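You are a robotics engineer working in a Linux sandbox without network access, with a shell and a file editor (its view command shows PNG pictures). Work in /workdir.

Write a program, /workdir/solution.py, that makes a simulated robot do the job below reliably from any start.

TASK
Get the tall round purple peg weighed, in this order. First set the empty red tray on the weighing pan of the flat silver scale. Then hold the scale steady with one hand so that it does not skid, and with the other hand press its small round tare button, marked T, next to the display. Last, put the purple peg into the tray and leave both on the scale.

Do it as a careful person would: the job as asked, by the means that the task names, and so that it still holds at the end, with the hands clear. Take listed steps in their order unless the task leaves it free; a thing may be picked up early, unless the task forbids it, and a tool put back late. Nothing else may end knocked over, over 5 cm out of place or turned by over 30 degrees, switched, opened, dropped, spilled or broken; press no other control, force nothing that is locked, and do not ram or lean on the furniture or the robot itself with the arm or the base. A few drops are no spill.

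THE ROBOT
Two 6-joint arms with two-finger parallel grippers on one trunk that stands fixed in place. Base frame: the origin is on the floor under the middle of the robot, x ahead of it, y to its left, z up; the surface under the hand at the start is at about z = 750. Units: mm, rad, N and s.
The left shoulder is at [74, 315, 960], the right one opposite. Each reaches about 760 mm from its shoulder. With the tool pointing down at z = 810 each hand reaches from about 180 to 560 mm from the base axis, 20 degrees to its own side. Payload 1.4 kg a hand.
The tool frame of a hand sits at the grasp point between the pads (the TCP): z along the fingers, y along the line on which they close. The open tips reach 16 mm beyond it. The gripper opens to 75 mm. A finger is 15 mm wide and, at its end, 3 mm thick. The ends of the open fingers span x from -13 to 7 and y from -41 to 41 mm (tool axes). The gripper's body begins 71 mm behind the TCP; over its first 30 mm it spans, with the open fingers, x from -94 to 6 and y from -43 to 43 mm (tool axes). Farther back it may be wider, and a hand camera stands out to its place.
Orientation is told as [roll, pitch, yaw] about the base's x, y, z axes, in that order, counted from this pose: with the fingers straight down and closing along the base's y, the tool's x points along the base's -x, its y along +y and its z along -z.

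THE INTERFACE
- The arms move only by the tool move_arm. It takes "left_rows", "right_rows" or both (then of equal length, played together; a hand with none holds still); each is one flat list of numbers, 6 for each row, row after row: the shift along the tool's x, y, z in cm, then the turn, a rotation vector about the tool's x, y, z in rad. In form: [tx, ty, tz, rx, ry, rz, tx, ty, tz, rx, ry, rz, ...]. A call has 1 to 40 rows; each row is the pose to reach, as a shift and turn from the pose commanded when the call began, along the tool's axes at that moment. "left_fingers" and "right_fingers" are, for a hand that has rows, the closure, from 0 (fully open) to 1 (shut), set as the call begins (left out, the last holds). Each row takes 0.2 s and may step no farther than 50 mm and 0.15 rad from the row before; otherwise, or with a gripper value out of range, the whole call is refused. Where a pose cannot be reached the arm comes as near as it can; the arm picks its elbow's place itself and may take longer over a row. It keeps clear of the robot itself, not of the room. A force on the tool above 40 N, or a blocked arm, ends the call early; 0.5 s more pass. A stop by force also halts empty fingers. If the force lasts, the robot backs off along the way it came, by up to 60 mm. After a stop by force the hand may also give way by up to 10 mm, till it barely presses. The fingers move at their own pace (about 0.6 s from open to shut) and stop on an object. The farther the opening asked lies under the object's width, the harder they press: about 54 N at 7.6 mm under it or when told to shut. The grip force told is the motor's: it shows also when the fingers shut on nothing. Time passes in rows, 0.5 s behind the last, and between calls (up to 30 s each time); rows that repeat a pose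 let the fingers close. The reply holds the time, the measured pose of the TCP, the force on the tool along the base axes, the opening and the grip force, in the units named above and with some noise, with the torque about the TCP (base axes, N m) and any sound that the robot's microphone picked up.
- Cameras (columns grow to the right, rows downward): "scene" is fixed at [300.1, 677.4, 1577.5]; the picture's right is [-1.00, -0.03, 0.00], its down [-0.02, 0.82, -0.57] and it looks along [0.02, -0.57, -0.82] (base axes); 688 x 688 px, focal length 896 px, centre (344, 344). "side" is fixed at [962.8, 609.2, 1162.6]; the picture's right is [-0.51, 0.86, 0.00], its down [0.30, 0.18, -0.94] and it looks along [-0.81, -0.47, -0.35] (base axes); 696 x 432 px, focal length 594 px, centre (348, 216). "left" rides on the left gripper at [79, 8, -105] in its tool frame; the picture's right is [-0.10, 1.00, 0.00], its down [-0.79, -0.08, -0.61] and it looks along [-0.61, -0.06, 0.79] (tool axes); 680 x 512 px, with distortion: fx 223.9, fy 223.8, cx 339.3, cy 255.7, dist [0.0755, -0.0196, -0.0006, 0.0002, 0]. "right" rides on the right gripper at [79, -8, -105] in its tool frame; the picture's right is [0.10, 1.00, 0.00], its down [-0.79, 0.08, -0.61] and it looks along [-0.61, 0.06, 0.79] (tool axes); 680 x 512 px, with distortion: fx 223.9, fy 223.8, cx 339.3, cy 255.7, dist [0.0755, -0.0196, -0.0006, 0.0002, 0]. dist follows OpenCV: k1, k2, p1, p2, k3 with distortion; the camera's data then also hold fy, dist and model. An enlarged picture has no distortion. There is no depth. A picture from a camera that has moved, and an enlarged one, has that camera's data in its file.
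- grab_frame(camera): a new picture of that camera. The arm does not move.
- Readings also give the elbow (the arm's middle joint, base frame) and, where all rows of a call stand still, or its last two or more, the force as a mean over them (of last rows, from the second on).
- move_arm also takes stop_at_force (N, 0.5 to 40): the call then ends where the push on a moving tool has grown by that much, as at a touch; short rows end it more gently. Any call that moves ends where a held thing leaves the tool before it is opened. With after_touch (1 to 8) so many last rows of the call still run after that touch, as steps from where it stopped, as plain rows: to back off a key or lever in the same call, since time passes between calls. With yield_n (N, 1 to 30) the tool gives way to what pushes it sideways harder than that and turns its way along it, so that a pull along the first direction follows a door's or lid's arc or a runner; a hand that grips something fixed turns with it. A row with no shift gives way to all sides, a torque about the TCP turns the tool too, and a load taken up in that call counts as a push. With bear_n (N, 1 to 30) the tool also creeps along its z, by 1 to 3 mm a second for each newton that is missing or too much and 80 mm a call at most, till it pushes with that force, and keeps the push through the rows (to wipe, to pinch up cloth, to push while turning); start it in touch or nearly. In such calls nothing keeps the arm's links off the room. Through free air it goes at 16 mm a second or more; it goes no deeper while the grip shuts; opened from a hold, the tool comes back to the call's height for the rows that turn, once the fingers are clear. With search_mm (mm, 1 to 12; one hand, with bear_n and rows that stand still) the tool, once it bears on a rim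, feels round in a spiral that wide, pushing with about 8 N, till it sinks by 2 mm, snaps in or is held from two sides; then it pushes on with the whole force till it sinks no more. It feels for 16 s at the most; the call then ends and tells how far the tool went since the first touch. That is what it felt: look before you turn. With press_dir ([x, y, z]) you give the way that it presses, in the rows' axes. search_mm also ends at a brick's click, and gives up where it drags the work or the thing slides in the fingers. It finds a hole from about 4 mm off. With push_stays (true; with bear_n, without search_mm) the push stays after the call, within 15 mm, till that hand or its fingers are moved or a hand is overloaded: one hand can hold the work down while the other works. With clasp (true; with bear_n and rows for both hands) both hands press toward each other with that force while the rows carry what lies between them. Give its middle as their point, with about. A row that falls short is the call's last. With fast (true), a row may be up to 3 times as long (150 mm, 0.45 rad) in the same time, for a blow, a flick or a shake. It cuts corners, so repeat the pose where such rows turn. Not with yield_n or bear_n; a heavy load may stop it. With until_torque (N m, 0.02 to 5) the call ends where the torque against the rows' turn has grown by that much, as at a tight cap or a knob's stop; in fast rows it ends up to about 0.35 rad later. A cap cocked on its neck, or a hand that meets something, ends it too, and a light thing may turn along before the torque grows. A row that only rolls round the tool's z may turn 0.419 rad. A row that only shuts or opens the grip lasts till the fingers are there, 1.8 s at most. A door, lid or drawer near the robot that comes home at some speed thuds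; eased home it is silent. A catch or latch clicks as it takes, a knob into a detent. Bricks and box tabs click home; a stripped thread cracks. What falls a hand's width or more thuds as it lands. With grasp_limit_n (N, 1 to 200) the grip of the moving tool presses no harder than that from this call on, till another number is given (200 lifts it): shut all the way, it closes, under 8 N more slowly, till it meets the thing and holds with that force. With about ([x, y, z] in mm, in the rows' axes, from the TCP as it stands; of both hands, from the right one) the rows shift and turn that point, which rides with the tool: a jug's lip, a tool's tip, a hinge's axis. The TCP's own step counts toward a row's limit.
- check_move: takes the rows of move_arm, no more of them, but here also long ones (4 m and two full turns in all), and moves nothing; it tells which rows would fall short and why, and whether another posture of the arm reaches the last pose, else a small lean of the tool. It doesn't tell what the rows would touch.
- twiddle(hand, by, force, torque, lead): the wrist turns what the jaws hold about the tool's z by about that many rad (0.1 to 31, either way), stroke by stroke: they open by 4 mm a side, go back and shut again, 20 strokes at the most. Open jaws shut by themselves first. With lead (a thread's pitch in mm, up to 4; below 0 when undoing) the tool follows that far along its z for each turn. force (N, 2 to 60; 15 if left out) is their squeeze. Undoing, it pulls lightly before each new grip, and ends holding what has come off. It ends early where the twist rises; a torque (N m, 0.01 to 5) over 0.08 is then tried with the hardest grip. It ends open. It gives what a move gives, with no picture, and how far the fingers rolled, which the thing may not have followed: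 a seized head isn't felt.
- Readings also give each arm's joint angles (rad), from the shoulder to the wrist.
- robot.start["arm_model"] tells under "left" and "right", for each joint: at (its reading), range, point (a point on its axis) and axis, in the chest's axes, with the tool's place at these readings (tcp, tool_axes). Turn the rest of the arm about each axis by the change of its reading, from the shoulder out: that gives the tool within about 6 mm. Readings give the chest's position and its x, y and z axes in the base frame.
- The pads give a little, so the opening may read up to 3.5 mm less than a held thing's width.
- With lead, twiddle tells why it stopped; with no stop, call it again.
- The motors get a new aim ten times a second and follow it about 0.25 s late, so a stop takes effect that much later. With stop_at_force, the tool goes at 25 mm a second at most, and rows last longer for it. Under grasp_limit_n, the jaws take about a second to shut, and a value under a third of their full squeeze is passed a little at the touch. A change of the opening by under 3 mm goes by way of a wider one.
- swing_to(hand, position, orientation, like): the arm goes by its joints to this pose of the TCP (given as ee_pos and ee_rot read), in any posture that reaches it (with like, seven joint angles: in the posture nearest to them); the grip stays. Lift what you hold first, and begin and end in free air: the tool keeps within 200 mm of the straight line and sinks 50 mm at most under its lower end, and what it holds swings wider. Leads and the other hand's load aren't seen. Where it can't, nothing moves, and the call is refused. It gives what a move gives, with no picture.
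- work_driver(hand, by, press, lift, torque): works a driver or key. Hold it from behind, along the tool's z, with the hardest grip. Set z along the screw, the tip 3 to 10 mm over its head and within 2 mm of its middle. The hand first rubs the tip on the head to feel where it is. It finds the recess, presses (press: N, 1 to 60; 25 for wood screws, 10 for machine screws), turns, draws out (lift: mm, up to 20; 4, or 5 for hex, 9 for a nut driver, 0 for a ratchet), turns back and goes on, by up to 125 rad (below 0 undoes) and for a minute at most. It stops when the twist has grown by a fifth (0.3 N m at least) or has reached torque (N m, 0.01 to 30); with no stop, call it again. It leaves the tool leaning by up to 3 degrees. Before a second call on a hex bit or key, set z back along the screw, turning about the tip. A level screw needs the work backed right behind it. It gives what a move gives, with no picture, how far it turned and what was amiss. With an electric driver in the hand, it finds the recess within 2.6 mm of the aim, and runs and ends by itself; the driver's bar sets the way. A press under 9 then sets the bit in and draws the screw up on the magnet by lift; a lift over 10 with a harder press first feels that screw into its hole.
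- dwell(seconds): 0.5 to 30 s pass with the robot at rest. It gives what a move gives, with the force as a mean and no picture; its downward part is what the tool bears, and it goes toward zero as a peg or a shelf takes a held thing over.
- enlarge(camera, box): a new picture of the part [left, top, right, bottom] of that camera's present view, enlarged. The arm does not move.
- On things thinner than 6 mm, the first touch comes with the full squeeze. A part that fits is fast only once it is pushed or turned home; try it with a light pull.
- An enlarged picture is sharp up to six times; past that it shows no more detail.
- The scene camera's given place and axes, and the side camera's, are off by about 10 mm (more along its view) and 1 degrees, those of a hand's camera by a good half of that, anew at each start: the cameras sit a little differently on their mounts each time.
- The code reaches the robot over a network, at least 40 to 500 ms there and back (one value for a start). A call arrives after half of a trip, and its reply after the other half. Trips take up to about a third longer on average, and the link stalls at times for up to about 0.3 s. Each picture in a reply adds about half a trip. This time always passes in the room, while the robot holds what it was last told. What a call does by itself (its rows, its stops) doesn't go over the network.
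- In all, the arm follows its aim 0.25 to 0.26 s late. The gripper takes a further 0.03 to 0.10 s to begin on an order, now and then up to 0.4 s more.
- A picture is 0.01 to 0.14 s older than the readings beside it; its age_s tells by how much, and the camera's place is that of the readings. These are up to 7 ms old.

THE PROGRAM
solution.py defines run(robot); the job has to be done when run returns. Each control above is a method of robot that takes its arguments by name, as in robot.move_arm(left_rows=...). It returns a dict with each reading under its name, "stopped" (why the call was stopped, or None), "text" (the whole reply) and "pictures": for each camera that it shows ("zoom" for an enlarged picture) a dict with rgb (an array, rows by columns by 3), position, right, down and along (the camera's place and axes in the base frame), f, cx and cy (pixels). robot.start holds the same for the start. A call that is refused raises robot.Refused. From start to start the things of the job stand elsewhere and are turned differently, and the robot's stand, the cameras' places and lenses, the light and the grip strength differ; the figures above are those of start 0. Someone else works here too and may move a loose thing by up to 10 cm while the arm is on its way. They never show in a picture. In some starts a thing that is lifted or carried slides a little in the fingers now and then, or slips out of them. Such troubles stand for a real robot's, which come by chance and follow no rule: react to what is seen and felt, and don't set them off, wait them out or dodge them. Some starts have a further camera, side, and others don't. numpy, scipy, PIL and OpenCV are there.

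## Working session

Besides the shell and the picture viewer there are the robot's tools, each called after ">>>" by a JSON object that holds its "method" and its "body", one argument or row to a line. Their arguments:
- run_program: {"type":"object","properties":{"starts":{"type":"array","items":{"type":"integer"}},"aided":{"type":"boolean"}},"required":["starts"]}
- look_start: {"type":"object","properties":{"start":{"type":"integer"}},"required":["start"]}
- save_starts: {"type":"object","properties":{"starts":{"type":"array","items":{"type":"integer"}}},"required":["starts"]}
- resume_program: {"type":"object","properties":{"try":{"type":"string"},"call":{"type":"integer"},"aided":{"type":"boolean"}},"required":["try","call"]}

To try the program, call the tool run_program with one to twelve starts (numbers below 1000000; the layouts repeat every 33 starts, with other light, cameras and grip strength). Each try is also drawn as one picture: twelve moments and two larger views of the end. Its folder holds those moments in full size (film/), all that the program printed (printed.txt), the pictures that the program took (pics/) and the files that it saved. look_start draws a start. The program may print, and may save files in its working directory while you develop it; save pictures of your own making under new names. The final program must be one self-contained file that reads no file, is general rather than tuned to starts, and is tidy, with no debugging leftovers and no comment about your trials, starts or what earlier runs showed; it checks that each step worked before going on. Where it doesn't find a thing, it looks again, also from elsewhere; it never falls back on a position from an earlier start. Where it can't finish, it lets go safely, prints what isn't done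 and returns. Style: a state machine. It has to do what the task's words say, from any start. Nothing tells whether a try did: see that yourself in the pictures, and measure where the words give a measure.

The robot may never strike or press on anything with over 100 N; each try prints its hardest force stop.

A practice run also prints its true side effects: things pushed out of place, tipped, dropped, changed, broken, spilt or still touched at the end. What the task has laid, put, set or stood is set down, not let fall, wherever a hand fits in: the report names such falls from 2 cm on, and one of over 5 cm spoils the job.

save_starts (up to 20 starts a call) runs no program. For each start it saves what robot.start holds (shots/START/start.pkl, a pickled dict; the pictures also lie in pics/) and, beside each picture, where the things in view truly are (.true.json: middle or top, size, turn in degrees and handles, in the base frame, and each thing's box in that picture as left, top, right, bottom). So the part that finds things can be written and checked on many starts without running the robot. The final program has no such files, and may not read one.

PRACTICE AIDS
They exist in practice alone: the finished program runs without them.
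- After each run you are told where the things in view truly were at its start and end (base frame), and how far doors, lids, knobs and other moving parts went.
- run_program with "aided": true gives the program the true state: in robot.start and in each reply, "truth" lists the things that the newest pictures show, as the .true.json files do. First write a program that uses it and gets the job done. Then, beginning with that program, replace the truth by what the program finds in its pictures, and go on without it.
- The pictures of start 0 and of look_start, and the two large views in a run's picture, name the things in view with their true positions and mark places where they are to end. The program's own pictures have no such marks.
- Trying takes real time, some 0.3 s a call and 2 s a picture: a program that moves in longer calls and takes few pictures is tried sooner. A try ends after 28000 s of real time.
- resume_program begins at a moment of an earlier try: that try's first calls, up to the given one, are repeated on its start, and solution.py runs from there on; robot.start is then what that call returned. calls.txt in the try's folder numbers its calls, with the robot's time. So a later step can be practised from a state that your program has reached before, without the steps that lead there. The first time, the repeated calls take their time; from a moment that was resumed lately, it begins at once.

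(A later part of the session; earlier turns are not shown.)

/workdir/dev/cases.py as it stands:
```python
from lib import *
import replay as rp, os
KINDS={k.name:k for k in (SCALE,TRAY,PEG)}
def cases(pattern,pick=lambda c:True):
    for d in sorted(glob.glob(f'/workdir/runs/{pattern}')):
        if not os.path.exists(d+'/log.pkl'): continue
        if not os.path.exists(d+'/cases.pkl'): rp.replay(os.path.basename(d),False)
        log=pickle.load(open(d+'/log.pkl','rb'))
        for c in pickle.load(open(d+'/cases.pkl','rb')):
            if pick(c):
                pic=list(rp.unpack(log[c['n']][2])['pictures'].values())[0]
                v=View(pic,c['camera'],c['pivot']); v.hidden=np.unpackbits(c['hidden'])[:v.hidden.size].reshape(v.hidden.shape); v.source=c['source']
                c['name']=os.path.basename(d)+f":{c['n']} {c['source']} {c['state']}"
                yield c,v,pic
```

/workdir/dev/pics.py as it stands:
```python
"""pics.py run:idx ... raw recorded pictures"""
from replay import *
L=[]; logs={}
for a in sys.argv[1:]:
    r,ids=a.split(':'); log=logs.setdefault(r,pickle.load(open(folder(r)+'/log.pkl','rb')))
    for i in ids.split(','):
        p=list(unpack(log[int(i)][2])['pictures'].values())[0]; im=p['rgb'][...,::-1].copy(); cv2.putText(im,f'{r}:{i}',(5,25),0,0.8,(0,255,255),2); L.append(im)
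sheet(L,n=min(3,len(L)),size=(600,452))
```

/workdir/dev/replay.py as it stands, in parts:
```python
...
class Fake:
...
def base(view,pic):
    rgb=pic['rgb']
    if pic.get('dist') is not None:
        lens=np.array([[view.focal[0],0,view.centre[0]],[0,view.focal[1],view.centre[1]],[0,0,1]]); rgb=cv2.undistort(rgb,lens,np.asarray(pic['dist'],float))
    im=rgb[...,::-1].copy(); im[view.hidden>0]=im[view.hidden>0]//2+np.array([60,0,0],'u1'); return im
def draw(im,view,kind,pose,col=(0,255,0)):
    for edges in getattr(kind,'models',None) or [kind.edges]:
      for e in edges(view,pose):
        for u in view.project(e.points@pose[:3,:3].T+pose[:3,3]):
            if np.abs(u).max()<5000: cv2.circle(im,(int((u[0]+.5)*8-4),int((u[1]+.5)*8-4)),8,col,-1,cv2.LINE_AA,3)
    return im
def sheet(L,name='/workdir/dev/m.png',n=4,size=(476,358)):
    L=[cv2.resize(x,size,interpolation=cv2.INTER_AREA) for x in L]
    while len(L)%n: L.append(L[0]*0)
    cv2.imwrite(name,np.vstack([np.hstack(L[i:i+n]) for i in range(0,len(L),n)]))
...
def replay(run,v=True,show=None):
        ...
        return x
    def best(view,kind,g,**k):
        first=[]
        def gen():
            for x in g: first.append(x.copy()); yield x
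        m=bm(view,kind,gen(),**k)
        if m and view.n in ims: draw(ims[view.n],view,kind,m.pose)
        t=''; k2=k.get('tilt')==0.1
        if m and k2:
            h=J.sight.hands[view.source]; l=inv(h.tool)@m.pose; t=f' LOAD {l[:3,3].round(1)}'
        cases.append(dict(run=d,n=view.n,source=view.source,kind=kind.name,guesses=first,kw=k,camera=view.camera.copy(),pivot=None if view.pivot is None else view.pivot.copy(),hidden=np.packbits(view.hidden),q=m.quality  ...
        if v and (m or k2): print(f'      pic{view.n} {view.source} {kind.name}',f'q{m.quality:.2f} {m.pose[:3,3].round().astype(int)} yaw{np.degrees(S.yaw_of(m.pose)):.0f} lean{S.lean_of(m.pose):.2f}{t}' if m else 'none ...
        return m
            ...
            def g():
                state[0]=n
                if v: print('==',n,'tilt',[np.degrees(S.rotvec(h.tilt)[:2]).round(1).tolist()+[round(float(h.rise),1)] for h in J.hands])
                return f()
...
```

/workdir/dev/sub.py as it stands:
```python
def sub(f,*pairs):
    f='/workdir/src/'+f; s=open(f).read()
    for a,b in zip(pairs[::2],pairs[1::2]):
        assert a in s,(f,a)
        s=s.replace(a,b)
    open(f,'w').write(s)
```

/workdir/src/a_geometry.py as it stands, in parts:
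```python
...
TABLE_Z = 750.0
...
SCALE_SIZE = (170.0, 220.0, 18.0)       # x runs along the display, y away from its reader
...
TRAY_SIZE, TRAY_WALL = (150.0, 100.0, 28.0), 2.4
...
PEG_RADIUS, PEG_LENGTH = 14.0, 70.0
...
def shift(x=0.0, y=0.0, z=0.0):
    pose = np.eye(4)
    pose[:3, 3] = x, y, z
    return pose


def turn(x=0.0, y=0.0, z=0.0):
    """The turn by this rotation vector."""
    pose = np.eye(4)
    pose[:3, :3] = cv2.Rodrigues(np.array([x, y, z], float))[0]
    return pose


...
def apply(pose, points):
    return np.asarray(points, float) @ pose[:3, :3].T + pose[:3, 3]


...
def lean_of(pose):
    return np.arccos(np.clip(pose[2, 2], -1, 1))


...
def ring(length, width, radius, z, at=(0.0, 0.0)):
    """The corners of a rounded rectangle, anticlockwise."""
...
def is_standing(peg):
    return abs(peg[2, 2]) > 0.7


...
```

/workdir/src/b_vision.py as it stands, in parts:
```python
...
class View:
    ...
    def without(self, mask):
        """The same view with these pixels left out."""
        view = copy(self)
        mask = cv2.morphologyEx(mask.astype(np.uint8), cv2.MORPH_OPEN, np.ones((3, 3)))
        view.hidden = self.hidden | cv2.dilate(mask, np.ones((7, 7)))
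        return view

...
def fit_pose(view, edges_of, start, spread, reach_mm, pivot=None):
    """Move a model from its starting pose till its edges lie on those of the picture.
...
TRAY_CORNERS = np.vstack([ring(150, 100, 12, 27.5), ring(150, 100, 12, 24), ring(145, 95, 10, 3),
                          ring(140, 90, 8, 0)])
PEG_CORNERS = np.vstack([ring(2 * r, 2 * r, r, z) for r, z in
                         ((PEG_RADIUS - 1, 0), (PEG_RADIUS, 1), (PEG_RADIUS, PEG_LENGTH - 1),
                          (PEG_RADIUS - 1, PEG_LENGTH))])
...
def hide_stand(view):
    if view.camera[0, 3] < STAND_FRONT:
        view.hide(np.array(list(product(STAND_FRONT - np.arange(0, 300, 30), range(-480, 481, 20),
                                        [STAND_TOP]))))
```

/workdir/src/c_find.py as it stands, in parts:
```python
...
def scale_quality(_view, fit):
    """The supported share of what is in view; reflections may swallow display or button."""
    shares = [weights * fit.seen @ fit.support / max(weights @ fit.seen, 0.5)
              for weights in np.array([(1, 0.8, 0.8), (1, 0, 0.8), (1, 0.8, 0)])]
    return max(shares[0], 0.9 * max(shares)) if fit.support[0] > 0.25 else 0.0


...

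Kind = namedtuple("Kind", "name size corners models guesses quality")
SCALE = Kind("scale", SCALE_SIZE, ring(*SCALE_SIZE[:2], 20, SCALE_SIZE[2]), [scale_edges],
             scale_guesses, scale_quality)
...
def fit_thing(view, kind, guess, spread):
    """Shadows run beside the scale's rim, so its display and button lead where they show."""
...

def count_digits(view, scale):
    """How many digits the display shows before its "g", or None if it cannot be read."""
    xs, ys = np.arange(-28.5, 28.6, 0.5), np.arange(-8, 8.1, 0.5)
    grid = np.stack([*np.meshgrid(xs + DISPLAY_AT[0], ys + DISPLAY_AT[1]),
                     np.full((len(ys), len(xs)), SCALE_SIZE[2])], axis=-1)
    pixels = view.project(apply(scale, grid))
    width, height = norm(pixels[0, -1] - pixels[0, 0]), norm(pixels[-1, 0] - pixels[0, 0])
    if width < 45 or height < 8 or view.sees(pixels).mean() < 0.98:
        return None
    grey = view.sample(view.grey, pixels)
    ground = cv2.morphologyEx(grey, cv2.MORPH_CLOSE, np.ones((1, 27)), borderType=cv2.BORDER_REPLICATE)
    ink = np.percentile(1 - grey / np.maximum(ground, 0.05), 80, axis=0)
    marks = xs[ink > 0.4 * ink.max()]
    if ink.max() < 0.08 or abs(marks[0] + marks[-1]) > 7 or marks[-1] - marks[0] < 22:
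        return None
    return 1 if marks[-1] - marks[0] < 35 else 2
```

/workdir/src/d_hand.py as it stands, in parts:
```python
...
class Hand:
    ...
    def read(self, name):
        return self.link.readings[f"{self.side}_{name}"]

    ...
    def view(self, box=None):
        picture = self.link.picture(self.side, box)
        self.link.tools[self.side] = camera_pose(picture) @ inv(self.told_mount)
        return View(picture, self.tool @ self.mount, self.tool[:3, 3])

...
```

>>> {"method": "run_program", "body": {
  "starts": [17,18,19,20,21,22,28]
}}

```text
start 17: the program ran to its end; ended at 132 s after 98 calls; force stops 0; side effects: none; picture: runs/012_start17/film.png
truly, at the start (base frame, mm): sorting tray middle [411.0, 416.0, 764.0], turned -61.0 degrees; bench scale pan top [398.0, 106.0, 768.0], turned -55.0 degrees; bench scale middle [383.0, 96.0, 759.0], turned -55.0 degrees; bench scale tare button middle [345.0, 1.0, 769.0], slid to -0.0 (shut 0.0, open 2.0); thick peg middle [222.0, -198.0, 785.0], turned 127.0 degrees; dial middle [270.0, 720.0, 798.0], turned to 0.0 degrees (shut 0.0, open 355.0); kitchen timer middle [270.0, 720.0, 767.0], turned -80.0 degrees; cube middle [296.0, -313.0, 762.0], turned -26.0 degrees
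truly, at the end (base frame, mm): sorting tray middle [401.0, 107.0, 782.0], turned -54.0 degrees; bench scale pan top [398.0, 106.0, 768.0], turned -55.0 degrees; bench scale middle [383.0, 96.0, 759.0], turned -55.0 degrees; bench scale tare button middle [345.0, 1.0, 769.0], slid to -0.0 (shut 0.0, open 2.0); thick peg middle [400.0, 105.0, 807.0], turned 126.0 degrees; cube middle [296.0, -313.0, 762.0], turned -26.0 degrees; cube middle [345.0, -433.0, 797.0], turned -44.0 degrees; plain wooden block middle [345.0, -427.0, 767.0], turned -63.0 degrees; cube middle [225.0, -411.0, 762.0], turned -82.0 degrees; cube middle [266.0, -468.0, 762.0], turned -64.0 degrees; cube middle [351.0, -519.0, 787.0], turned -56.0 degrees; cube middle [316.0, -521.0, 762.0], turned -90.0 degrees; cube middle [350.0, -520.0, 762.0], turned -60.0 degrees; cube middle [471.0, -443.0, 762.0], turned -28.0 degrees; plain wooden block middle [462.0, -502.0, 767.0], turned -61.0 degrees; white cylinder cap middle [415.0, -611.0, 977.0], turned -70.0 degrees
truly, parts that move: bench scale tare button slides from 0 (shut) to 2 (open) mm: -0 at the start, -0 to 2 on the way, -0 at the end; dial turns from 0 (shut) to 355 (open) degrees: 0 at the start, 0 to 0 on the way, 0 at the end
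Done: the peg stands in the tray on the tared scale.
calls 99 cpu 7

start 18: the program ran to its end; ended at 135 s after 97 calls; force stops 0; side effects: none; picture: runs/012_start18/film.png
truly, at the start (base frame, mm): sorting tray middle [482.0, 293.0, 764.0], turned 13.0 degrees; bench scale pan top [372.0, 13.0, 768.0], turned -100.0 degrees; bench scale middle [354.0, 16.0, 759.0], turned -100.0 degrees; bench scale tare button middle [260.0, -23.0, 769.0], slid to -0.0 (shut 0.0, open 2.0); thick peg middle [194.0, -165.0, 785.0], turned 67.0 degrees; dial middle [270.0, 670.0, 798.0], turned to 0.0 degrees (shut 0.0, open 355.0); kitchen timer middle [270.0, 670.0, 767.0], turned -80.0 degrees; cube middle [296.0, -363.0, 762.0], turned -26.0 degrees; small spray bottle middle [570.0, 670.0, 862.0], turned -70.0 degrees; sponge middle [590.0, 510.0, 766.0]; cube middle [345.0, -483.0, 797.0], turned -44.0 degrees; cube middle [225.0, -460.0, 762.0], turned -82.0 degrees; plain wooden block middle [345.0, -477.0, 767.0], turned -63.0 degrees
truly, at the end (base frame, mm): sorting tray middle [372.0, 11.0, 782.0], turned -100.0 degrees; bench scale pan top [372.0, 13.0, 768.0], turned -100.0 degrees; bench scale middle [354.0, 16.0, 759.0], turned -100.0 degrees; bench scale tare button middle [260.0, -24.0, 769.0], slid to -0.0 (shut 0.0, open 2.0); thick peg middle [371.0, 11.0, 807.0], turned 23.0 degrees; cube middle [296.0, -363.0, 762.0], turned -26.0 degrees; cube middle [345.0, -483.0, 797.0], turned -44.0 degrees; plain wooden block middle [345.0, -477.0, 767.0], turned -63.0 degrees; cube middle [225.0, -460.0, 762.0], turned -82.0 degrees; cube middle [267.0, -518.0, 762.0], turned -63.0 degrees; cube middle [351.0, -569.0,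 787.0], turned -56.0 degrees; cube middle [471.0, -493.0, 762.0], turned -28.0 degrees; cube middle [316.0, -571.0, 762.0], turned -90.0 degrees; cube middle [350.0, -570.0, 762.0], turned -60.0 degrees; plain wooden block middle [462.0, -552.0, 767.0], turned -61.0 degrees; cube middle [535.0, -509.0, 762.0], turned -26.0 degrees
truly, parts that move: bench scale tare button slides from 0 (shut) to 2 (open) mm: -0 at the start, -0 to 2 on the way, -0 at the end; dial turns from 0 (shut) to 355 (open) degrees: 0 at the start, 0 to 0 on the way, 0 at the end
Done: the peg stands in the tray on the tared scale.
calls 98 cpu 9

start 19: the program ran to its end; ended at 162 s after 100 calls; force stops 0; side effects: none; picture: runs/012_start19/film.png
truly, at the start (base frame, mm): sorting tray middle [448.0, 323.0, 764.0], turned -85.0 degrees; bench scale pan top [388.0, 80.0, 768.0], turned -90.0 degrees; bench scale middle [370.0, 80.0, 759.0], turned -90.0 degrees; bench scale tare button middle [284.0, 25.0, 769.0], slid to -0.0 (shut 0.0, open 2.0); thick peg middle [214.0, -211.0, 785.0], turned -167.0 degrees; dial middle [270.0, 720.0, 798.0], turned to 0.0 degrees (shut 0.0, open 355.0); kitchen timer middle [270.0, 720.0, 767.0], turned -80.0 degrees; cube middle [296.0, -313.0, 762.0], turned -26.0 degrees; small spray bottle trigger middle [560.0, 749.0, 930.0], turned to -0.0 degrees (shut 0.0, open 20.0); cube middle [225.0, -411.0, 762.0], turned -82.0 degrees; sponge middle [590.0, 560.0, 766.0]; small spray bottle middle [570.0, 720.0, 862.0], turned -70.0 degrees; cube middle [345.0, -433.0, 797.0], turned -44.0 degrees; plain wooden block middle [345.0, -427.0, 767.0], turned -63.0 degrees
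truly, at the end (base frame, mm): sorting tray middle [388.0, 79.0, 782.0], turned -90.0 degrees; bench scale pan top [388.0, 80.0, 768.0], turned -90.0 degrees; bench scale middle [370.0, 80.0, 759.0], turned -90.0 degrees; bench scale tare button middle [284.0, 25.0, 769.0], slid to -0.0 (shut 0.0, open 2.0); thick peg middle [394.0, 84.0, 807.0], turned -163.0 degrees; cube middle [296.0, -313.0, 762.0], turned -26.0 degrees; cube middle [345.0, -433.0, 797.0], turned -44.0 degrees; plain wooden block middle [345.0, -427.0, 767.0], turned -63.0 degrees; cube middle [225.0, -411.0, 762.0], turned -82.0 degrees; cube middle [266.0, -468.0, 762.0], turned -64.0 degrees; cube middle [351.0, -519.0, 787.0], turned -56.0 degrees; cube middle [316.0, -521.0, 762.0], turned -90.0 degrees; cube middle [350.0, -520.0, 762.0], turned -60.0 degrees; cube middle [471.0, -443.0, 762.0], turned -28.0 degrees; plain wooden block middle [462.0, -502.0, 767.0], turned -61.0 degrees; white cylinder cap middle [415.0, -611.0, 977.0], turned -70.0 degrees
truly, parts that move: bench scale tare button slides from 0 (shut) to 2 (open) mm: -0 at the start, -0 to 2 on the way, -0 at the end; dial turns from 0 (shut) to 355 (open) degrees: 0 at the start, 0 to 0 on the way, 0 at the end; small spray bottle trigger turns from 0 (shut) to 20 (open) degrees: -0 at the start, -0 to -0 on the way, -0 at the end
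grasp_tray: the tray is somewhere else
Done: the peg stands in the tray on the tared scale.
calls 101 cpu 9

start 20: the program ran to its end; ended at 542 s after 382 calls; force stops 0; side effects: none; picture: runs/012_start20/film.png
truly, at the start (base frame, mm): sorting tray middle [406.0, 258.0, 764.0], turned -140.0 degrees; bench scale pan top [315.0, -18.0, 768.0], turned -112.0 degrees; bench scale middle [298.0, -11.0, 759.0], turned -112.0 degrees; bench scale tare button middle [198.0, -29.0, 769.0], slid to -0.0 (shut 0.0, open 2.0); thick peg middle [308.0, -247.0, 785.0], turned -52.0 degrees; cube middle [296.0, -363.0, 762.0], turned -26.0 degrees
truly, at the end (base frame, mm): sorting tray middle [379.0, 162.0, 764.0], turned -139.0 degrees; bench scale pan top [315.0, -18.0, 768.0], turned -112.0 degrees; bench scale middle [298.0, -11.0, 759.0], turned -112.0 degrees; bench scale tare button middle [198.0, -29.0, 769.0], slid to -0.0 (shut 0.0, open 2.0); thick peg middle [308.0, -247.0, 785.0], turned -52.0 degrees; cube middle [296.0, -363.0, 762.0], turned -26.0 degrees; cube middle [225.0, -460.0, 762.0], turned -82.0 degrees; cube middle [345.0, -483.0, 797.0], turned -44.0 degrees; plain wooden block middle [345.0, -477.0, 767.0], turned -63.0 degrees; cube middle [267.0, -518.0, 762.0], turned -63.0 degrees; measuring beaker middle [710.0, 350.0, 800.0], turned -90.0 degrees; sponge middle [590.0, 510.0, 766.0]; cube middle [351.0, -569.0, 787.0], turned -56.0 degrees; cube middle [316.0, -571.0, 762.0], turned -90.0 degrees; cube middle [471.0, -493.0, 762.0], turned -28.0 degrees
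truly, parts that move: bench scale tare button slides from 0 (shut) to 2 (open) mm: -0 at the start, -0 to -0 on the way, -0 at the end; dial turns from 0 (shut) to 355 (open) degrees: 0 at the start, 0 to 0 on the way, 0 at the end
set_tray: the left hand does not see the scale
set_tray: the left hand does not see the scale
set_tray: the left hand does not see the scale
set_tray: the left hand does not see the scale
set_tray: the left hand does not see the scale
set_tray: the left hand does not see the scale
set_tray: the left hand does not see the scale
set_tray: the left hand does not see the scale
set_tray: the scale is somewhere else
put_back: the tray stops 15 mm over its place
Not done: setting the tray on the pan, taring the scale, putting the peg into the tray.
calls 383 cpu 61

start 21: the program ran to its end; ended at 144 s after 93 calls; force stops 0; side effects: none; picture: runs/012_start21/film.png
truly, at the start (base frame, mm): sorting tray middle [430.0, 274.0, 764.0], turned -125.0 degrees; bench scale pan top [330.0, 18.0, 768.0], turned -100.0 degrees; bench scale middle [312.0, 21.0, 759.0], turned -100.0 degrees; bench scale tare button middle [218.0, -19.0, 769.0], slid to -0.0 (shut 0.0, open 2.0); thick peg middle [309.0, -198.0, 785.0], turned 18.0 degrees; cube middle [296.0, -363.0, 762.0], turned -26.0 degrees; sponge middle [590.0, 510.0, 766.0]
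truly, at the end (base frame, mm): sorting tray middle [329.0, 18.0, 782.0], turned 81.0 degrees; bench scale pan top [330.0, 18.0, 768.0], turned -100.0 degrees; bench scale middle [312.0, 21.0, 759.0], turned -100.0 degrees; bench scale tare button middle [218.0, -19.0, 769.0], slid to -0.0 (shut 0.0, open 2.0); thick peg middle [332.0, 22.0, 807.0], turned 19.0 degrees; cube middle [296.0, -363.0, 762.0], turned -26.0 degrees; cube middle [345.0, -483.0, 797.0], turned -44.0 degrees; plain wooden block middle [345.0, -477.0, 767.0], turned -63.0 degrees; cube middle [225.0, -461.0, 762.0], turned -82.0 degrees; cube middle [266.0, -518.0, 762.0], turned -64.0 degrees; cube middle [351.0, -569.0, 787.0], turned -56.0 degrees; cube middle [471.0, -493.0, 762.0], turned -28.0 degrees; cube middle [316.0, -571.0, 762.0], turned -90.0 degrees; cube middle [350.0, -570.0, 762.0], turned -60.0 degrees; plain wooden block middle [462.0, -552.0, 767.0], turned -61.0 degrees; cube middle [207.0, -612.0, 762.0], turned -105.0 degrees
truly, parts that move: bench scale tare button slides from 0 (shut) to 2 (open) mm: -0 at the start, -0 to 2 on the way, -0 at the end; dial turns from 0 (shut) to 355 (open) degrees: 0 at the start, 0 to 0 on the way, 0 at the end
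Done: the peg stands in the tray on the tared scale.
calls 94 cpu 8

start 22: the program ran to its end; ended at 125 s after 100 calls; force stops 0; side effects: none; picture: runs/012_start22/film.png
truly, at the start (base frame, mm): sorting tray middle [421.0, 265.0, 764.0], turned -104.0 degrees; bench scale pan top [335.0, 12.0, 768.0], turned -102.0 degrees; bench scale middle [317.0, 16.0, 759.0], turned -102.0 degrees; bench scale tare button middle [221.0, -20.0, 769.0], slid to -0.0 (shut 0.0, open 2.0); thick peg middle [378.0, -162.0, 785.0], turned 176.0 degrees; dial middle [270.0, 720.0, 798.0], turned to 0.0 degrees (shut 0.0, open 355.0); cube middle [296.0, -313.0, 762.0], turned -26.0 degrees; kitchen timer middle [270.0, 720.0, 767.0], turned -80.0 degrees; cube middle [225.0, -410.0, 762.0], turned -82.0 degrees; cube middle [345.0, -433.0, 797.0], turned -44.0 degrees; plain wooden block middle [345.0, -427.0, 767.0], turned -63.0 degrees; small spray bottle middle [570.0, 720.0, 862.0], turned -70.0 degrees
truly, at the end (base frame, mm): sorting tray middle [334.0, 14.0, 782.0], turned -102.0 degrees; bench scale pan top [335.0, 12.0, 768.0], turned -102.0 degrees; bench scale middle [317.0, 16.0, 759.0], turned -102.0 degrees; bench scale tare button middle [221.0, -20.0, 769.0], slid to -0.0 (shut 0.0, open 2.0); thick peg middle [340.0, 18.0, 807.0], turned 175.0 degrees; cube middle [345.0, -433.0, 797.0], turned -44.0 degrees; cube middle [296.0, -313.0, 762.0], turned -26.0 degrees; plain wooden block middle [345.0, -427.0, 767.0], turned -63.0 degrees; cube middle [225.0, -410.0, 762.0], turned -82.0 degrees; cube middle [267.0, -468.0, 762.0], turned -63.0 degrees; cube middle [351.0, -519.0, 787.0], turned -56.0 degrees; cube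 middle [316.0, -521.0, 762.0], turned -90.0 degrees; cube middle [350.0, -520.0, 762.0], turned -60.0 degrees; cube middle [471.0, -443.0, 762.0], turned -28.0 degrees; plain wooden block middle [462.0, -502.0, 767.0], turned -61.0 degrees; white cylinder cap middle [415.0, -611.0, 977.0], turned -70.0 degrees
truly, parts that move: bench scale tare button slides from 0 (shut) to 2 (open) mm: -0 at the start, -0 to 2 on the way, -0 at the end; dial turns from 0 (shut) to 355 (open) degrees: 0 at the start, 0 to 0 on the way, 0 at the end
grasp_tray: the tray is somewhere else
Done: the peg stands in the tray on the tared scale.
calls 101 cpu 10

start 28: the program ran to its end; ended at 160 s after 115 calls; force stops 0; side effects: none; picture: runs/012_start28/film.png
truly, at the start (base frame, mm): sorting tray middle [549.0, 210.0, 764.0], turned 106.0 degrees; bench scale pan top [311.0, -18.0, 768.0], turned -90.0 degrees; bench scale middle [293.0, -18.0, 759.0], turned -90.0 degrees; bench scale tare button middle [207.0, -74.0, 769.0], slid to -0.0 (shut 0.0, open 2.0); thick peg middle [304.0, -188.0, 785.0], turned -4.0 degrees; dial middle [320.0, 620.0, 798.0], turned to 0.0 degrees (shut 0.0, open 355.0); kitchen timer middle [320.0, 620.0, 767.0], turned -80.0 degrees; cube middle [346.0, -413.0, 762.0], turned -26.0 degrees; small spray bottle middle [620.0, 620.0, 862.0], turned -70.0 degrees; cube middle [275.0, -511.0, 762.0], turned -82.0 degrees; sponge middle [640.0, 460.0, 766.0]; cube middle [395.0, -533.0, 797.0], turned -44.0 degrees
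truly, at the end (base frame, mm): sorting tray middle [312.0, -21.0, 782.0], turned 91.0 degrees; bench scale pan top [311.0, -18.0, 768.0], turned -89.0 degrees; bench scale middle [293.0, -18.0, 759.0], turned -89.0 degrees; bench scale tare button middle [208.0, -74.0, 769.0], slid to -0.0 (shut 0.0, open 2.0); thick peg middle [312.0, -22.0, 807.0], turned -5.0 degrees; cube middle [346.0, -413.0, 762.0], turned -26.0 degrees; cube middle [275.0, -511.0, 762.0], turned -82.0 degrees; cube middle [395.0, -533.0, 797.0], turned -44.0 degrees; plain wooden block middle [395.0, -527.0, 767.0], turned -63.0 degrees; cube middle [316.0, -568.0, 762.0], turned -64.0 degrees; dial middle [320.0, 620.0, 798.0], turned to 0.0 degrees (shut 0.0, open 355.0); cube middle [401.0, -619.0, 787.0], turned -56.0 degrees; cube middle [366.0, -621.0, 762.0], turned -90.0 degrees; cube middle [400.0, -620.0, 762.0], turned -60.0 degrees; cube middle [521.0, -543.0, 762.0], turned -28.0 degrees; cube middle [257.0, -662.0, 762.0], turned -105.0 degrees
truly, parts that move: bench scale tare button slides from 0 (shut) to 2 (open) mm: -0 at the start, -0 to 2 on the way, -0 at the end; dial turns from 0 (shut) to 355 (open) degrees: 0 at the start, 0 to 0 on the way, 0 at the end; small spray bottle trigger turns from 0 (shut) to 20 (open) degrees: -0 at the start, -0 to -0 on the way, -0 at the end
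hold_scale: the left hand does not see the scale
Done: the peg stands in the tray on the tared scale.
calls 116 cpu 11
```

```bash
cd /workdir/dev; python3 replay.py 012_start20 > /tmp/o.txt; grep -v ' peg q' /tmp/o.txt | grep -m1 -B9 -A24 'does not see the scale' | cut -c1-130; P=$(grep -B1 'does not see the scale' /tmp/o.txt | grep -o 'pic[0-9]*' | tr -d pic | head -6 | paste -sd,); echo $P; python3 pics.py 012_start20:$P
```

```text
 25 37s l n17 d[167 -47 -37]  -> [339  75 818] F[ 4 -3 -1] w2.1 
 26 41s l n17 d[  -8 -103  -12]  -> [279 -10 820] F[-1  3  0] w2.1 
      pic27 left tray q1.00 [323 -27 796] yaw-113 lean0.01 LOAD [ 5.7 43.9 30. ]
      pic27 left scale q0.75 [294 -26 754] yaw-113 lean0.02
 28 43s l n2 d[-10  -8  -8]  -> [267 -14 822] F[ 2 -2 -2] w2.1 
      pic29 left tray q0.99 [310 -32 795] yaw-113 lean0.00 LOAD [ 5.7 43.9 30. ]
      pic29 left scale q0.76 [295 -26 752] yaw-113 lean0.02
 30 46s l n3 d[ 7 -6 24] {'stop_at_force': 18} -> [268 -15 804] F[0 0 1] w2.1 
      pic31 left tray q1.00 [311 -33 776] yaw-113 lean0.00 LOAD [ 5.8 43.9 30. ]
set_tray: the left hand does not see the scale
== recover tilt [[-1.7, 3.4, -4.8], [0.0, 0.0, 0.0]]
== survey tilt [[-1.7, 3.4, -4.8], [0.0, 0.0, 0.0]]
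 40 55s l n3 d[ -8  10 -29]  -> [267 -15 826] F[ 1  0 -3] w2.1 
 41 60s l n17 d[112  22  -7]  -> [332  73 826] F[-2  1  0] w2.1 
 42 64s l n17 d[  8 180  26]  -> [439 222 828] F[-5  2  0] w2.1 
 43 66s r n9 d[-78 203 -18]  -> [ 376 -129  981] F[-3 -3 -2] w75.0 
 48 72s r n8 d[ -63 -174   42]  -> [ 449 -302  958] F[0 1 2] w75.0 
 53 78s r n10 d[ 186  101 -130]  -> [ 229 -201  994] F[3 0 1] w75.0 
      pic55 right scale q0.95 [276 -19 736] yaw-109 lean0.06
      pic58 right scale q0.98 [275 -20 738] yaw-109 lean0.07
== set_tray tilt [[-1.7, 3.4, -4.8], [0.0, 0.0, 0.0]]
 60 84s r n7 d[ -75 -134   45]  -> [ 298 -333  948] F[-1  1 -1] w75.0 
 61 88s l n17 d[ 255 -143  -67]  -> [334 -55 825] F[1 0 1] w2.1 
      pic62 left tray q1.00 [291 -34 797] yaw64 lean0.01 LOAD [ 5.9 44.  29.8]
set_tray: the left hand does not see the scale
== recover tilt [[-1.7, 3.4, -4.8], [0.0, 0.0, 0.0]]
== survey tilt [[-1.7, 3.4, -4.8], [0.0, 0.0, 0.0]]
 71 99s l n16 d[-293   27   48]  -> [436 222 824] F[-4  1  0] w2.1 
 72 102s r n9 d[-80 204 -21]  -> [ 379 -131  982] F[-2 -2 -2] w75.0 
 77 107s r n8 d[ -62 -172   42]  -> [ 450 -302  960] F[-1  1  1] w75.0 
 82 113s r n10 d[ 185  103 -130]  -> [ 229 -202  991] F[3 0 2] w75.0 
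      pic84 right scale q0.94 [276 -19 737] yaw-109 lean0.07
      pic85 scene scale q0.84 [310 -22 753] yaw-113 lean0.01
      pic87 right scale q0.98 [275 -20 738] yaw-110 lean0.07
31,62,91,119,173,209
```

View /workdir/dev/m.png

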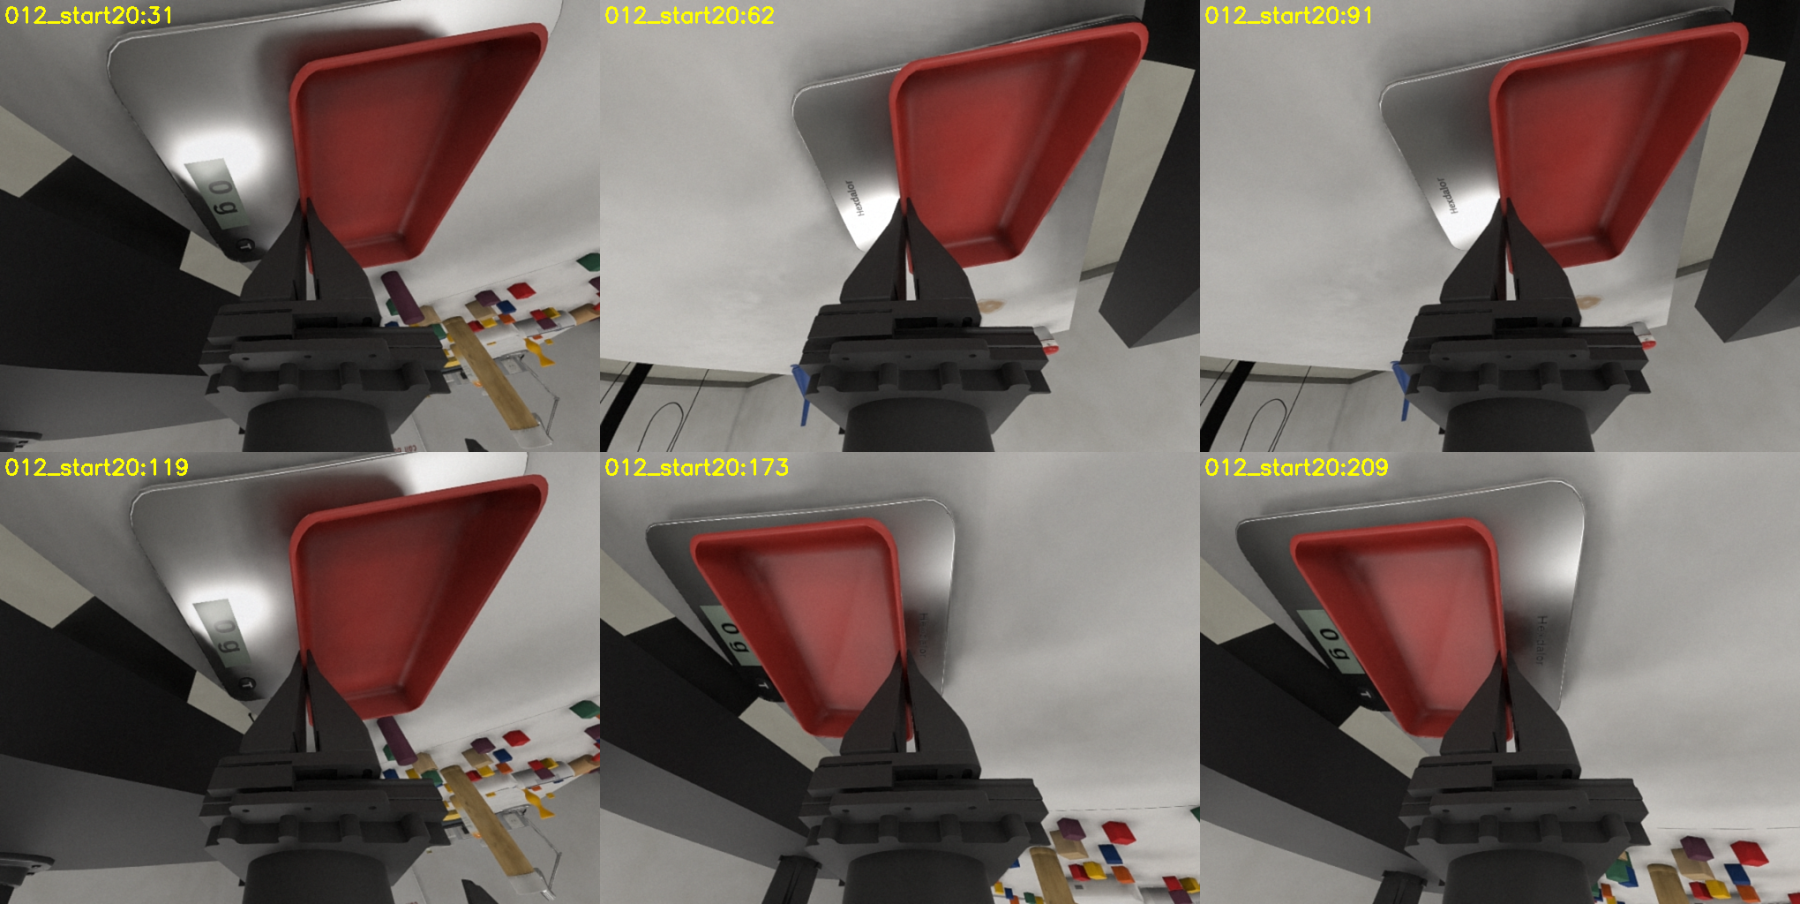

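```bash
cd /workdir/dev; cat > t27.py <<'E'
from cases import *
rng=np.random.default_rng(0); T=[];F=[]; sp=(20,20,10,0.15,0.05)
def fit_scale(view,guess):
    reach=14; panel=fit_pose(view,panel_edges,guess,sp,reach,view.pivot)
    if panel.support[0]>0.6: guess,reach=panel.pose,4 if panel.support[1]>0.6 else 8
    return fit_pose(view,scale_edges,guess,sp,reach,view.pivot)
cnt=Counter()
for c,v,pic in cases('01[02]*',lambda c:c['kind']=='scale' and c['pivot'] is not None and c['state'] in('set_tray','hold_scale','press_tare') and c['guesses']):
    key=(c['run'],c['state']); cnt[key]+=1
    if cnt[key]>(3 if c['q'] else 14) and c['q']>0 or cnt[key]>30: continue
    hide_stand(v); w=v.without(v.is_purple|v.is_red); g=c['pose'] if c['q'] else c['guesses'][0]
    f=fit_scale(w,g)
    if not c['q']:
        if '012' in c['run']: print(c['name'][1:].ljust(34),f"{scale_quality(w,f):.2f} sup",np.array(f.support),'seen',np.array(f.seen),'d',(f.pose[:3,3]-g[:3,3]).round(),f'{lean_of(f.pose):.2f}')
        continue
    T.append([scale_quality(w,f),f.support[0],f.seen[0]])
    for _ in range(3):
        a=rng.uniform(0,6.3); r=rng.uniform(30,100); g2=shift(r*np.cos(a),r*np.sin(a))@g@turn(z=rng.uniform(-.2,.2)); f=fit_scale(w,g2)
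        if norm(f.pose[:2,3]-g[:2,3])>15: F.append([scale_quality(w,f),f.support[0],f.seen[0]])
T,F=np.array(T),np.array(F); print(len(T),np.percentile(T,[1,5,25,50],axis=0).T); print(len(F),np.percentile(F,[50,90,99,100],axis=0).T)
E
python3 t27.py
```

```text
12_start20:31 left set_tray        0.48 sup [0.37 0.62 0.39] seen [0.53 1.   0.77] d [-2. -7.  4.] 0.06
12_start20:62 left set_tray        0.24 sup [0.25 0.   0.22] seen [0.54 0.   0.27] d [ 2. -1. -1.] 0.05
12_start20:91 left set_tray        0.50 sup [0.32 0.   0.78] seen [0.36 0.   0.3 ] d [ 3.  1. -4.] 0.02
12_start20:119 left set_tray       0.60 sup [0.4  0.77 0.57] seen [0.55 1.   1.  ] d [ 4. -1. 17.] 0.16
12_start20:173 left set_tray       0.59 sup [0.57 0.57 0.65] seen [0.73 0.54 0.67] d [-3. -5. 18.] 0.05
12_start20:209 left set_tray       0.00 sup [0.2  0.75 0.62] seen [0.74 0.57 0.8 ] d [23. -8. 20.] 0.02
12_start20:245 left set_tray       0.00 sup [0.23 0.81 0.73] seen [0.73 0.55 0.73] d [23. -6. 19.] 0.02
12_start20:281 left set_tray       0.52 sup [0.27 0.8  0.6 ] seen [0.72 0.54 1.  ] d [22. -8. 22.] 0.02
12_start28:43 left hold_scale      0.00 sup [0.22 1.   0.67] seen [0.08 0.43 0.2 ] d [-1. -5.  0.] 0.03
147 [[0.55 0.87 0.93 0.96]
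 [0.35 0.49 0.72 0.82]
 [0.31 0.33 0.39 0.43]]
440 [[0.   0.31 0.51 0.65]
 [0.22 0.4  0.56 0.76]
 [0.38 0.59 0.74 0.81]]
```

```bash
cd /workdir/dev; cat > t28.py <<'E'
from cases import *
L=[]
for c,v,pic in cases('012_start20',lambda c:c['kind']=='scale' and c['n'] in(29,31,62,119,173,209)):
    hide_stand(v); w=v.without(v.is_purple|v.is_red); g=c['guesses'][0]; m=fit_thing(w,SCALE,g,(20,20,10,0.15,0.05))
    im=rp.base(w,pic); rp.draw(im,w,SCALE,g,(0,255,255)); rp.draw(im,w,SCALE,m.pose); L.append(im[0:340,20:660])
rp.sheet(L,n=3,size=(640,340))
E
python3 t28.py
```

```text
(no output)
```

View /workdir/dev/m.png

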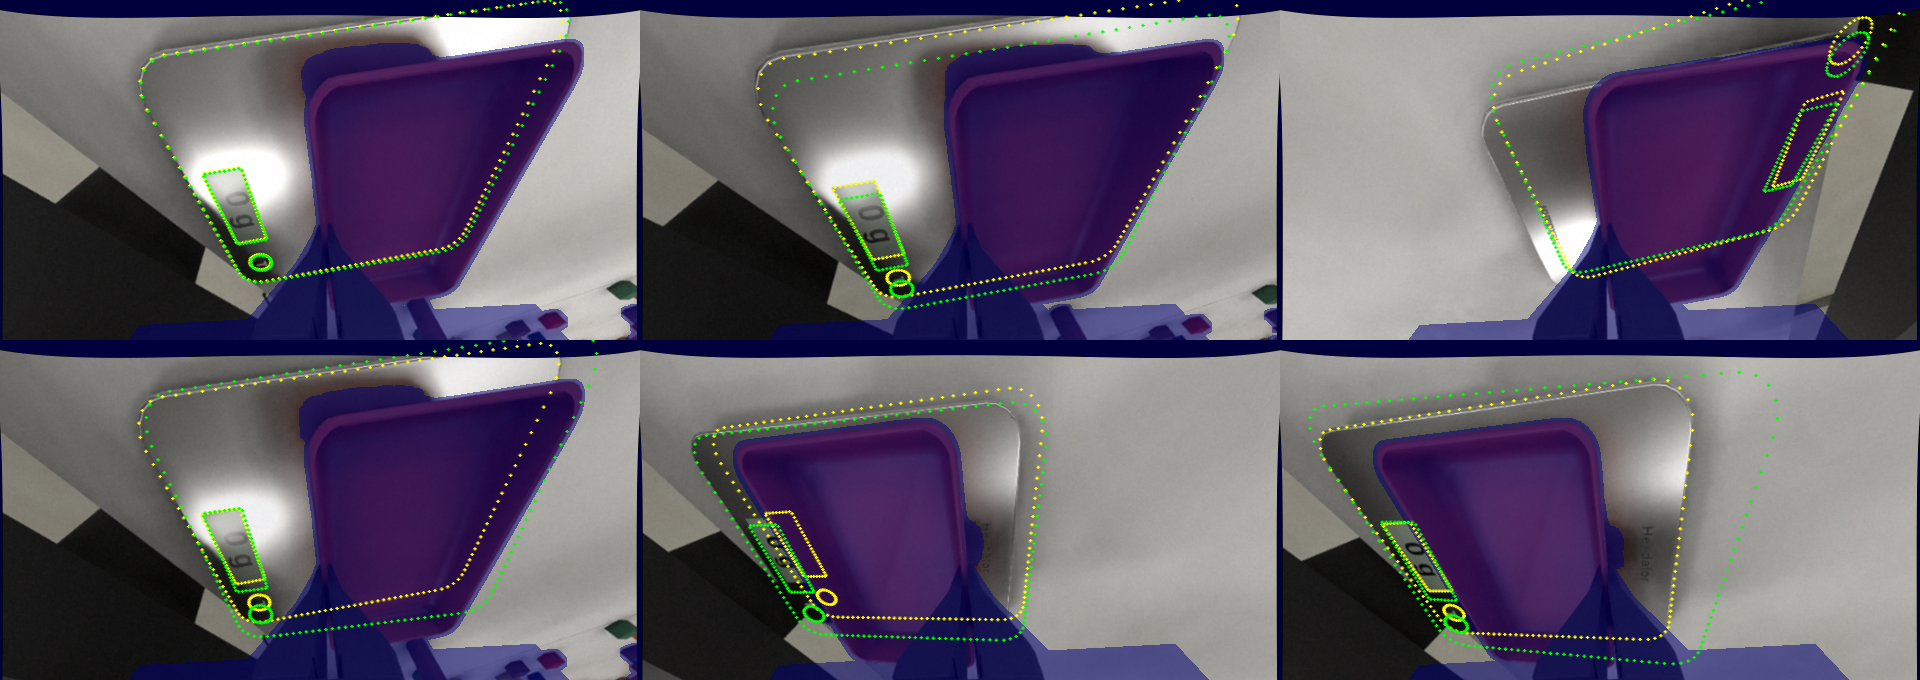

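```bash
cd /workdir/dev; python3 - <<'E'
from sub import sub
s=open('/workdir/src/c_find.py').read()
old=s[s.index('Kind = namedtuple'):s.index('def count_digits')]
sub('c_find.py',old,'''# A recipe is a sequence of fits, each with its model and how far that looks for edges.
# Shadows run beside the scale's rim, so its first recipe lets display and button lead.
Kind = namedtuple("Kind", "name size corners guesses quality recipes")
SCALE = Kind("scale", SCALE_SIZE, ring(*SCALE_SIZE[:2], 20, SCALE_SIZE[2]), scale_guesses, scale_quality,
             ([(panel_edges, 14), (scale_edges, 4)], [(scale_edges, 5)], [(scale_edges, 14)]))
TRAY = Kind("tray", TRAY_SIZE, TRAY_CORNERS, tray_guesses, tray_quality,
            ([(tray_rim_edges, 14)], [(tray_edges, 14)]))
PEG = Kind("peg", (2 * PEG_RADIUS, 2 * PEG_RADIUS, PEG_LENGTH), PEG_CORNERS, peg_guesses, peg_quality,
           ([(peg_edges, 14)],))
FAIR, GOOD, SURE = 0.58, 0.7, 0.87      # a fit confirms a pose; is believed; ends the search
Match = namedtuple("Match", "quality pose")


def fit_thing(view, kind, guess, spread):
    best = Match(-1.0, guess)
    for recipe in kind.recipes:
        pose = guess
        for model, reach in recipe:
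            fit = fit_pose(view, model, pose, spread, reach, view.pivot)
            pose = fit.pose
        quality = kind.quality(view, fit)
        if quality > best.quality + 0.02:
            best = Match(quality, pose)
        if best.quality > (SURE if kind is SCALE else 0.97):
            break
    return best


def best_match(view, kind, guesses, least=GOOD, height=10, tilt=0.05):
    """The best of the fits from these guesses, or None if it is not good enough."""
    if kind is not PEG:
        view = view.without(view.is_purple | view.is_red if kind is SCALE else view.is_purple)
    spread = (20, 20, 15, 0.15, 0.02) if view.pivot is None else (20, 20, height, 0.15, tilt)
    best = Match(0.0, None)
    for guess in guesses:
        match = fit_thing(view, kind, guess, spread)
        if match.quality > best.quality + 0.01:
            best = match
        if best.quality >= SURE and (kind is not PEG or is_standing(best.pose)):
            break
    return best if best.quality >= least else None


def recognise(view, kind, expected=None, **spread):
    """Look for a thing where it is expected, then all over the picture, then near that place."""
    def guesses():
        if expected is not None:
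            yield expected
        yield from kind.guesses(view, (TABLE_Z, TABLE_Z + SCALE_SIZE[2]))
        if expected is not None:
            for angle in np.arange(6) * np.pi / 3:
                yield shift(18 * np.cos(angle), 18 * np.sin(angle)) @ expected

    match = best_match(view, kind, guesses(), FAIR, **spread)
    if match is None or match.quality >= GOOD:
        return match
    confirms = expected is not None and norm(apply(match.pose - expected, kind.corners), axis=1).max() < 25
    return match if confirms else None


''')
sub('c_find.py','''    return max(shares[0], 0.9 * max(shares)) if''','''    return max(shares[0], 0.9 * max(shares)) if''')
E
sed -i "s/for edges in getattr(kind,'models',None) or \[kind.edges\]:/for edges in ({r[-1][0] for r in kind.recipes} if hasattr(kind,'recipes') else getattr(kind,'models',None) or [kind.edges]):/; s/def best(view,kind,g,\*\*k):/def best(view,kind,g,*a,**k):/; s/m=bm(view,kind,gen(),\*\*k)/m=bm(view,kind,gen(),*a,**k)/" replay.py
cat > t27.py <<'E'
from cases import *
import time
rng=np.random.default_rng(0); T=[];F=[]; cnt=Counter()
for c,v,pic in cases('01[02]*',lambda c:c['kind']=='scale' and c['pivot'] is not None and c['state'] in('set_tray','hold_scale','press_tare') and c['guesses']):
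    key=(c['run'],c['state']); cnt[key]+=1
    if cnt[key]>3 and c['q']>0 or cnt[key]>30 or not c['q'] and '012' not in c['run']: continue
    hide_stand(v); g=c['guesses'][0]; t=time.time(); m=recognise(v,SCALE,g); t=time.time()-t
    if not c['q']:
        print(c['name'][1:].ljust(34),f"{m.quality:.2f} d{(m.pose[:3,3]-g[:3,3]).round()} {lean_of(m.pose):.2f}" if m else None,f'{t:.1f}s'); continue
    T.append([m.quality if m else 0,norm(m.pose[:3,3]-c['pose'][:3,3]) if m else 99])
    if cnt[key]>1: continue
    g=c['pose']; a=rng.uniform(0,6.3); r=rng.uniform(30,100); g2=shift(r*np.cos(a),r*np.sin(a))@g@turn(z=rng.uniform(-.2,.2)); m=recognise(v,SCALE,g2)
    F.append((0,0) if not m else (round(m.quality,2),round(norm(m.pose[:2,3]-g[:2,3]))))
T=np.array(T); print(len(T),np.percentile(T,[0,1,5,25,50,95,100],axis=0).T); print(len(F),'none',sum(f==(0,0) for f in F),'wrong',[f for f in F if f[1]>8])
E
python3 t27.py
```

```text
12_start20:31 left set_tray        0.77 d[ 0.  0. -0.] 0.03 0.6s
12_start20:62 left set_tray        None 0.4s
12_start20:91 left set_tray        None 0.5s
12_start20:119 left set_tray       0.82 d[ 0. -0.  0.] 0.02 0.6s
12_start20:173 left set_tray       0.70 d[-14.   1.   9.] 0.03 0.5s
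12_start20:209 left set_tray       0.71 d[-2. -1.  2.] 0.03 0.7s
12_start20:245 left set_tray       0.68 d[-1. -0.  3.] 0.04 0.6s
12_start20:281 left set_tray       0.72 d[-2. -1.  3.] 0.03 0.5s
12_start28:43 left hold_scale      None 0.3s
147 [[0.75 0.75 0.87 0.93 0.96 0.99 1.  ]
 [0.   0.   0.   0.   0.   0.01 4.79]]
51 none 2 wrong []
```

```bash
cd /workdir/dev; cat > t28.py <<'E'
from cases import *
for c,v,pic in cases('012_start20',lambda c:c['kind']=='scale' and c['n'] in(62,91)):
    hide_stand(v); w=v.without(v.is_purple|v.is_red); g=c['guesses'][0]
    for r in (18,28):
      print(c['n'],r,[(round(float(m.quality),2),(m.pose[:2,3]-g[:2,3]).round().astype(int).tolist()) for a in np.arange(6)*np.pi/3 for m in [fit_thing(w,SCALE,shift(r*np.cos(a),r*np.sin(a))@g,(20,20,10,.15,.05))]])
E
python3 t28.py; python3 replay.py 012_start28 2>/dev/null | grep -v ' peg q' | sed -n '/== hold_scale/,/== press_tare/p' | grep -v ' tray q' | cut -c1-120 | head -9
```

```text
62 18 [(0.49, [19, 1]), (0.4, [8, 16]), (0.0, [-8, 14]), (0.0, [-18, 0]), (0.0, [-13, -20]), (0.33, [10, -14])]
62 28 [(0.46, [28, 3]), (0.34, [11, 21]), (0.0, [-14, 25]), (0.0, [-29, -1]), (0.0, [-15, -28]), (0.37, [13, -23])]
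91 18 [(0.53, [17, 3]), (0.36, [7, 16]), (0.29, [0, 15]), (0.0, [-18, 0]), (0.0, [-9, -12]), (0.38, [11, -14])]
91 28 [(0.57, [20, 9]), (0.34, [9, 19]), (0.14, [-10, 23]), (0.0, [-27, 0]), (0.0, [-13, -26]), (0.59, [8, -23])]
== hold_scale tilt [[0.2, 0.4, -3.6], [0.0, 0.0, 0.0]]
 37 53s l n11 d[ 42 101  13]  -> [226  82 889] F[ 4 -2  0] w74.8 
 38 54s l n3 d[-13  12  28]  -> [225  83 859] F[-1  0  2] w74.8 
 39 56s l n3 d[0 0 0] {'left_fingers': 1.0} -> [225  83 859] F[0 0 0] w0.0 
 40 57s l n2 d[-1 -8 -8]  -> [228  83 864] F[ 0 -1 -3] w0.0 
      pic41 left scale q0.97 [291 -24 751] yaw-91 lean0.03
 42 59s l n4 d[ 6 17 60]  -> [209  62 816] F[0 1 2] w0.0 
hold_scale: the left hand does not see the scale
== recover tilt [[0.1, 1.8, -2.5], [0.0, 0.0, 0.0]]
```

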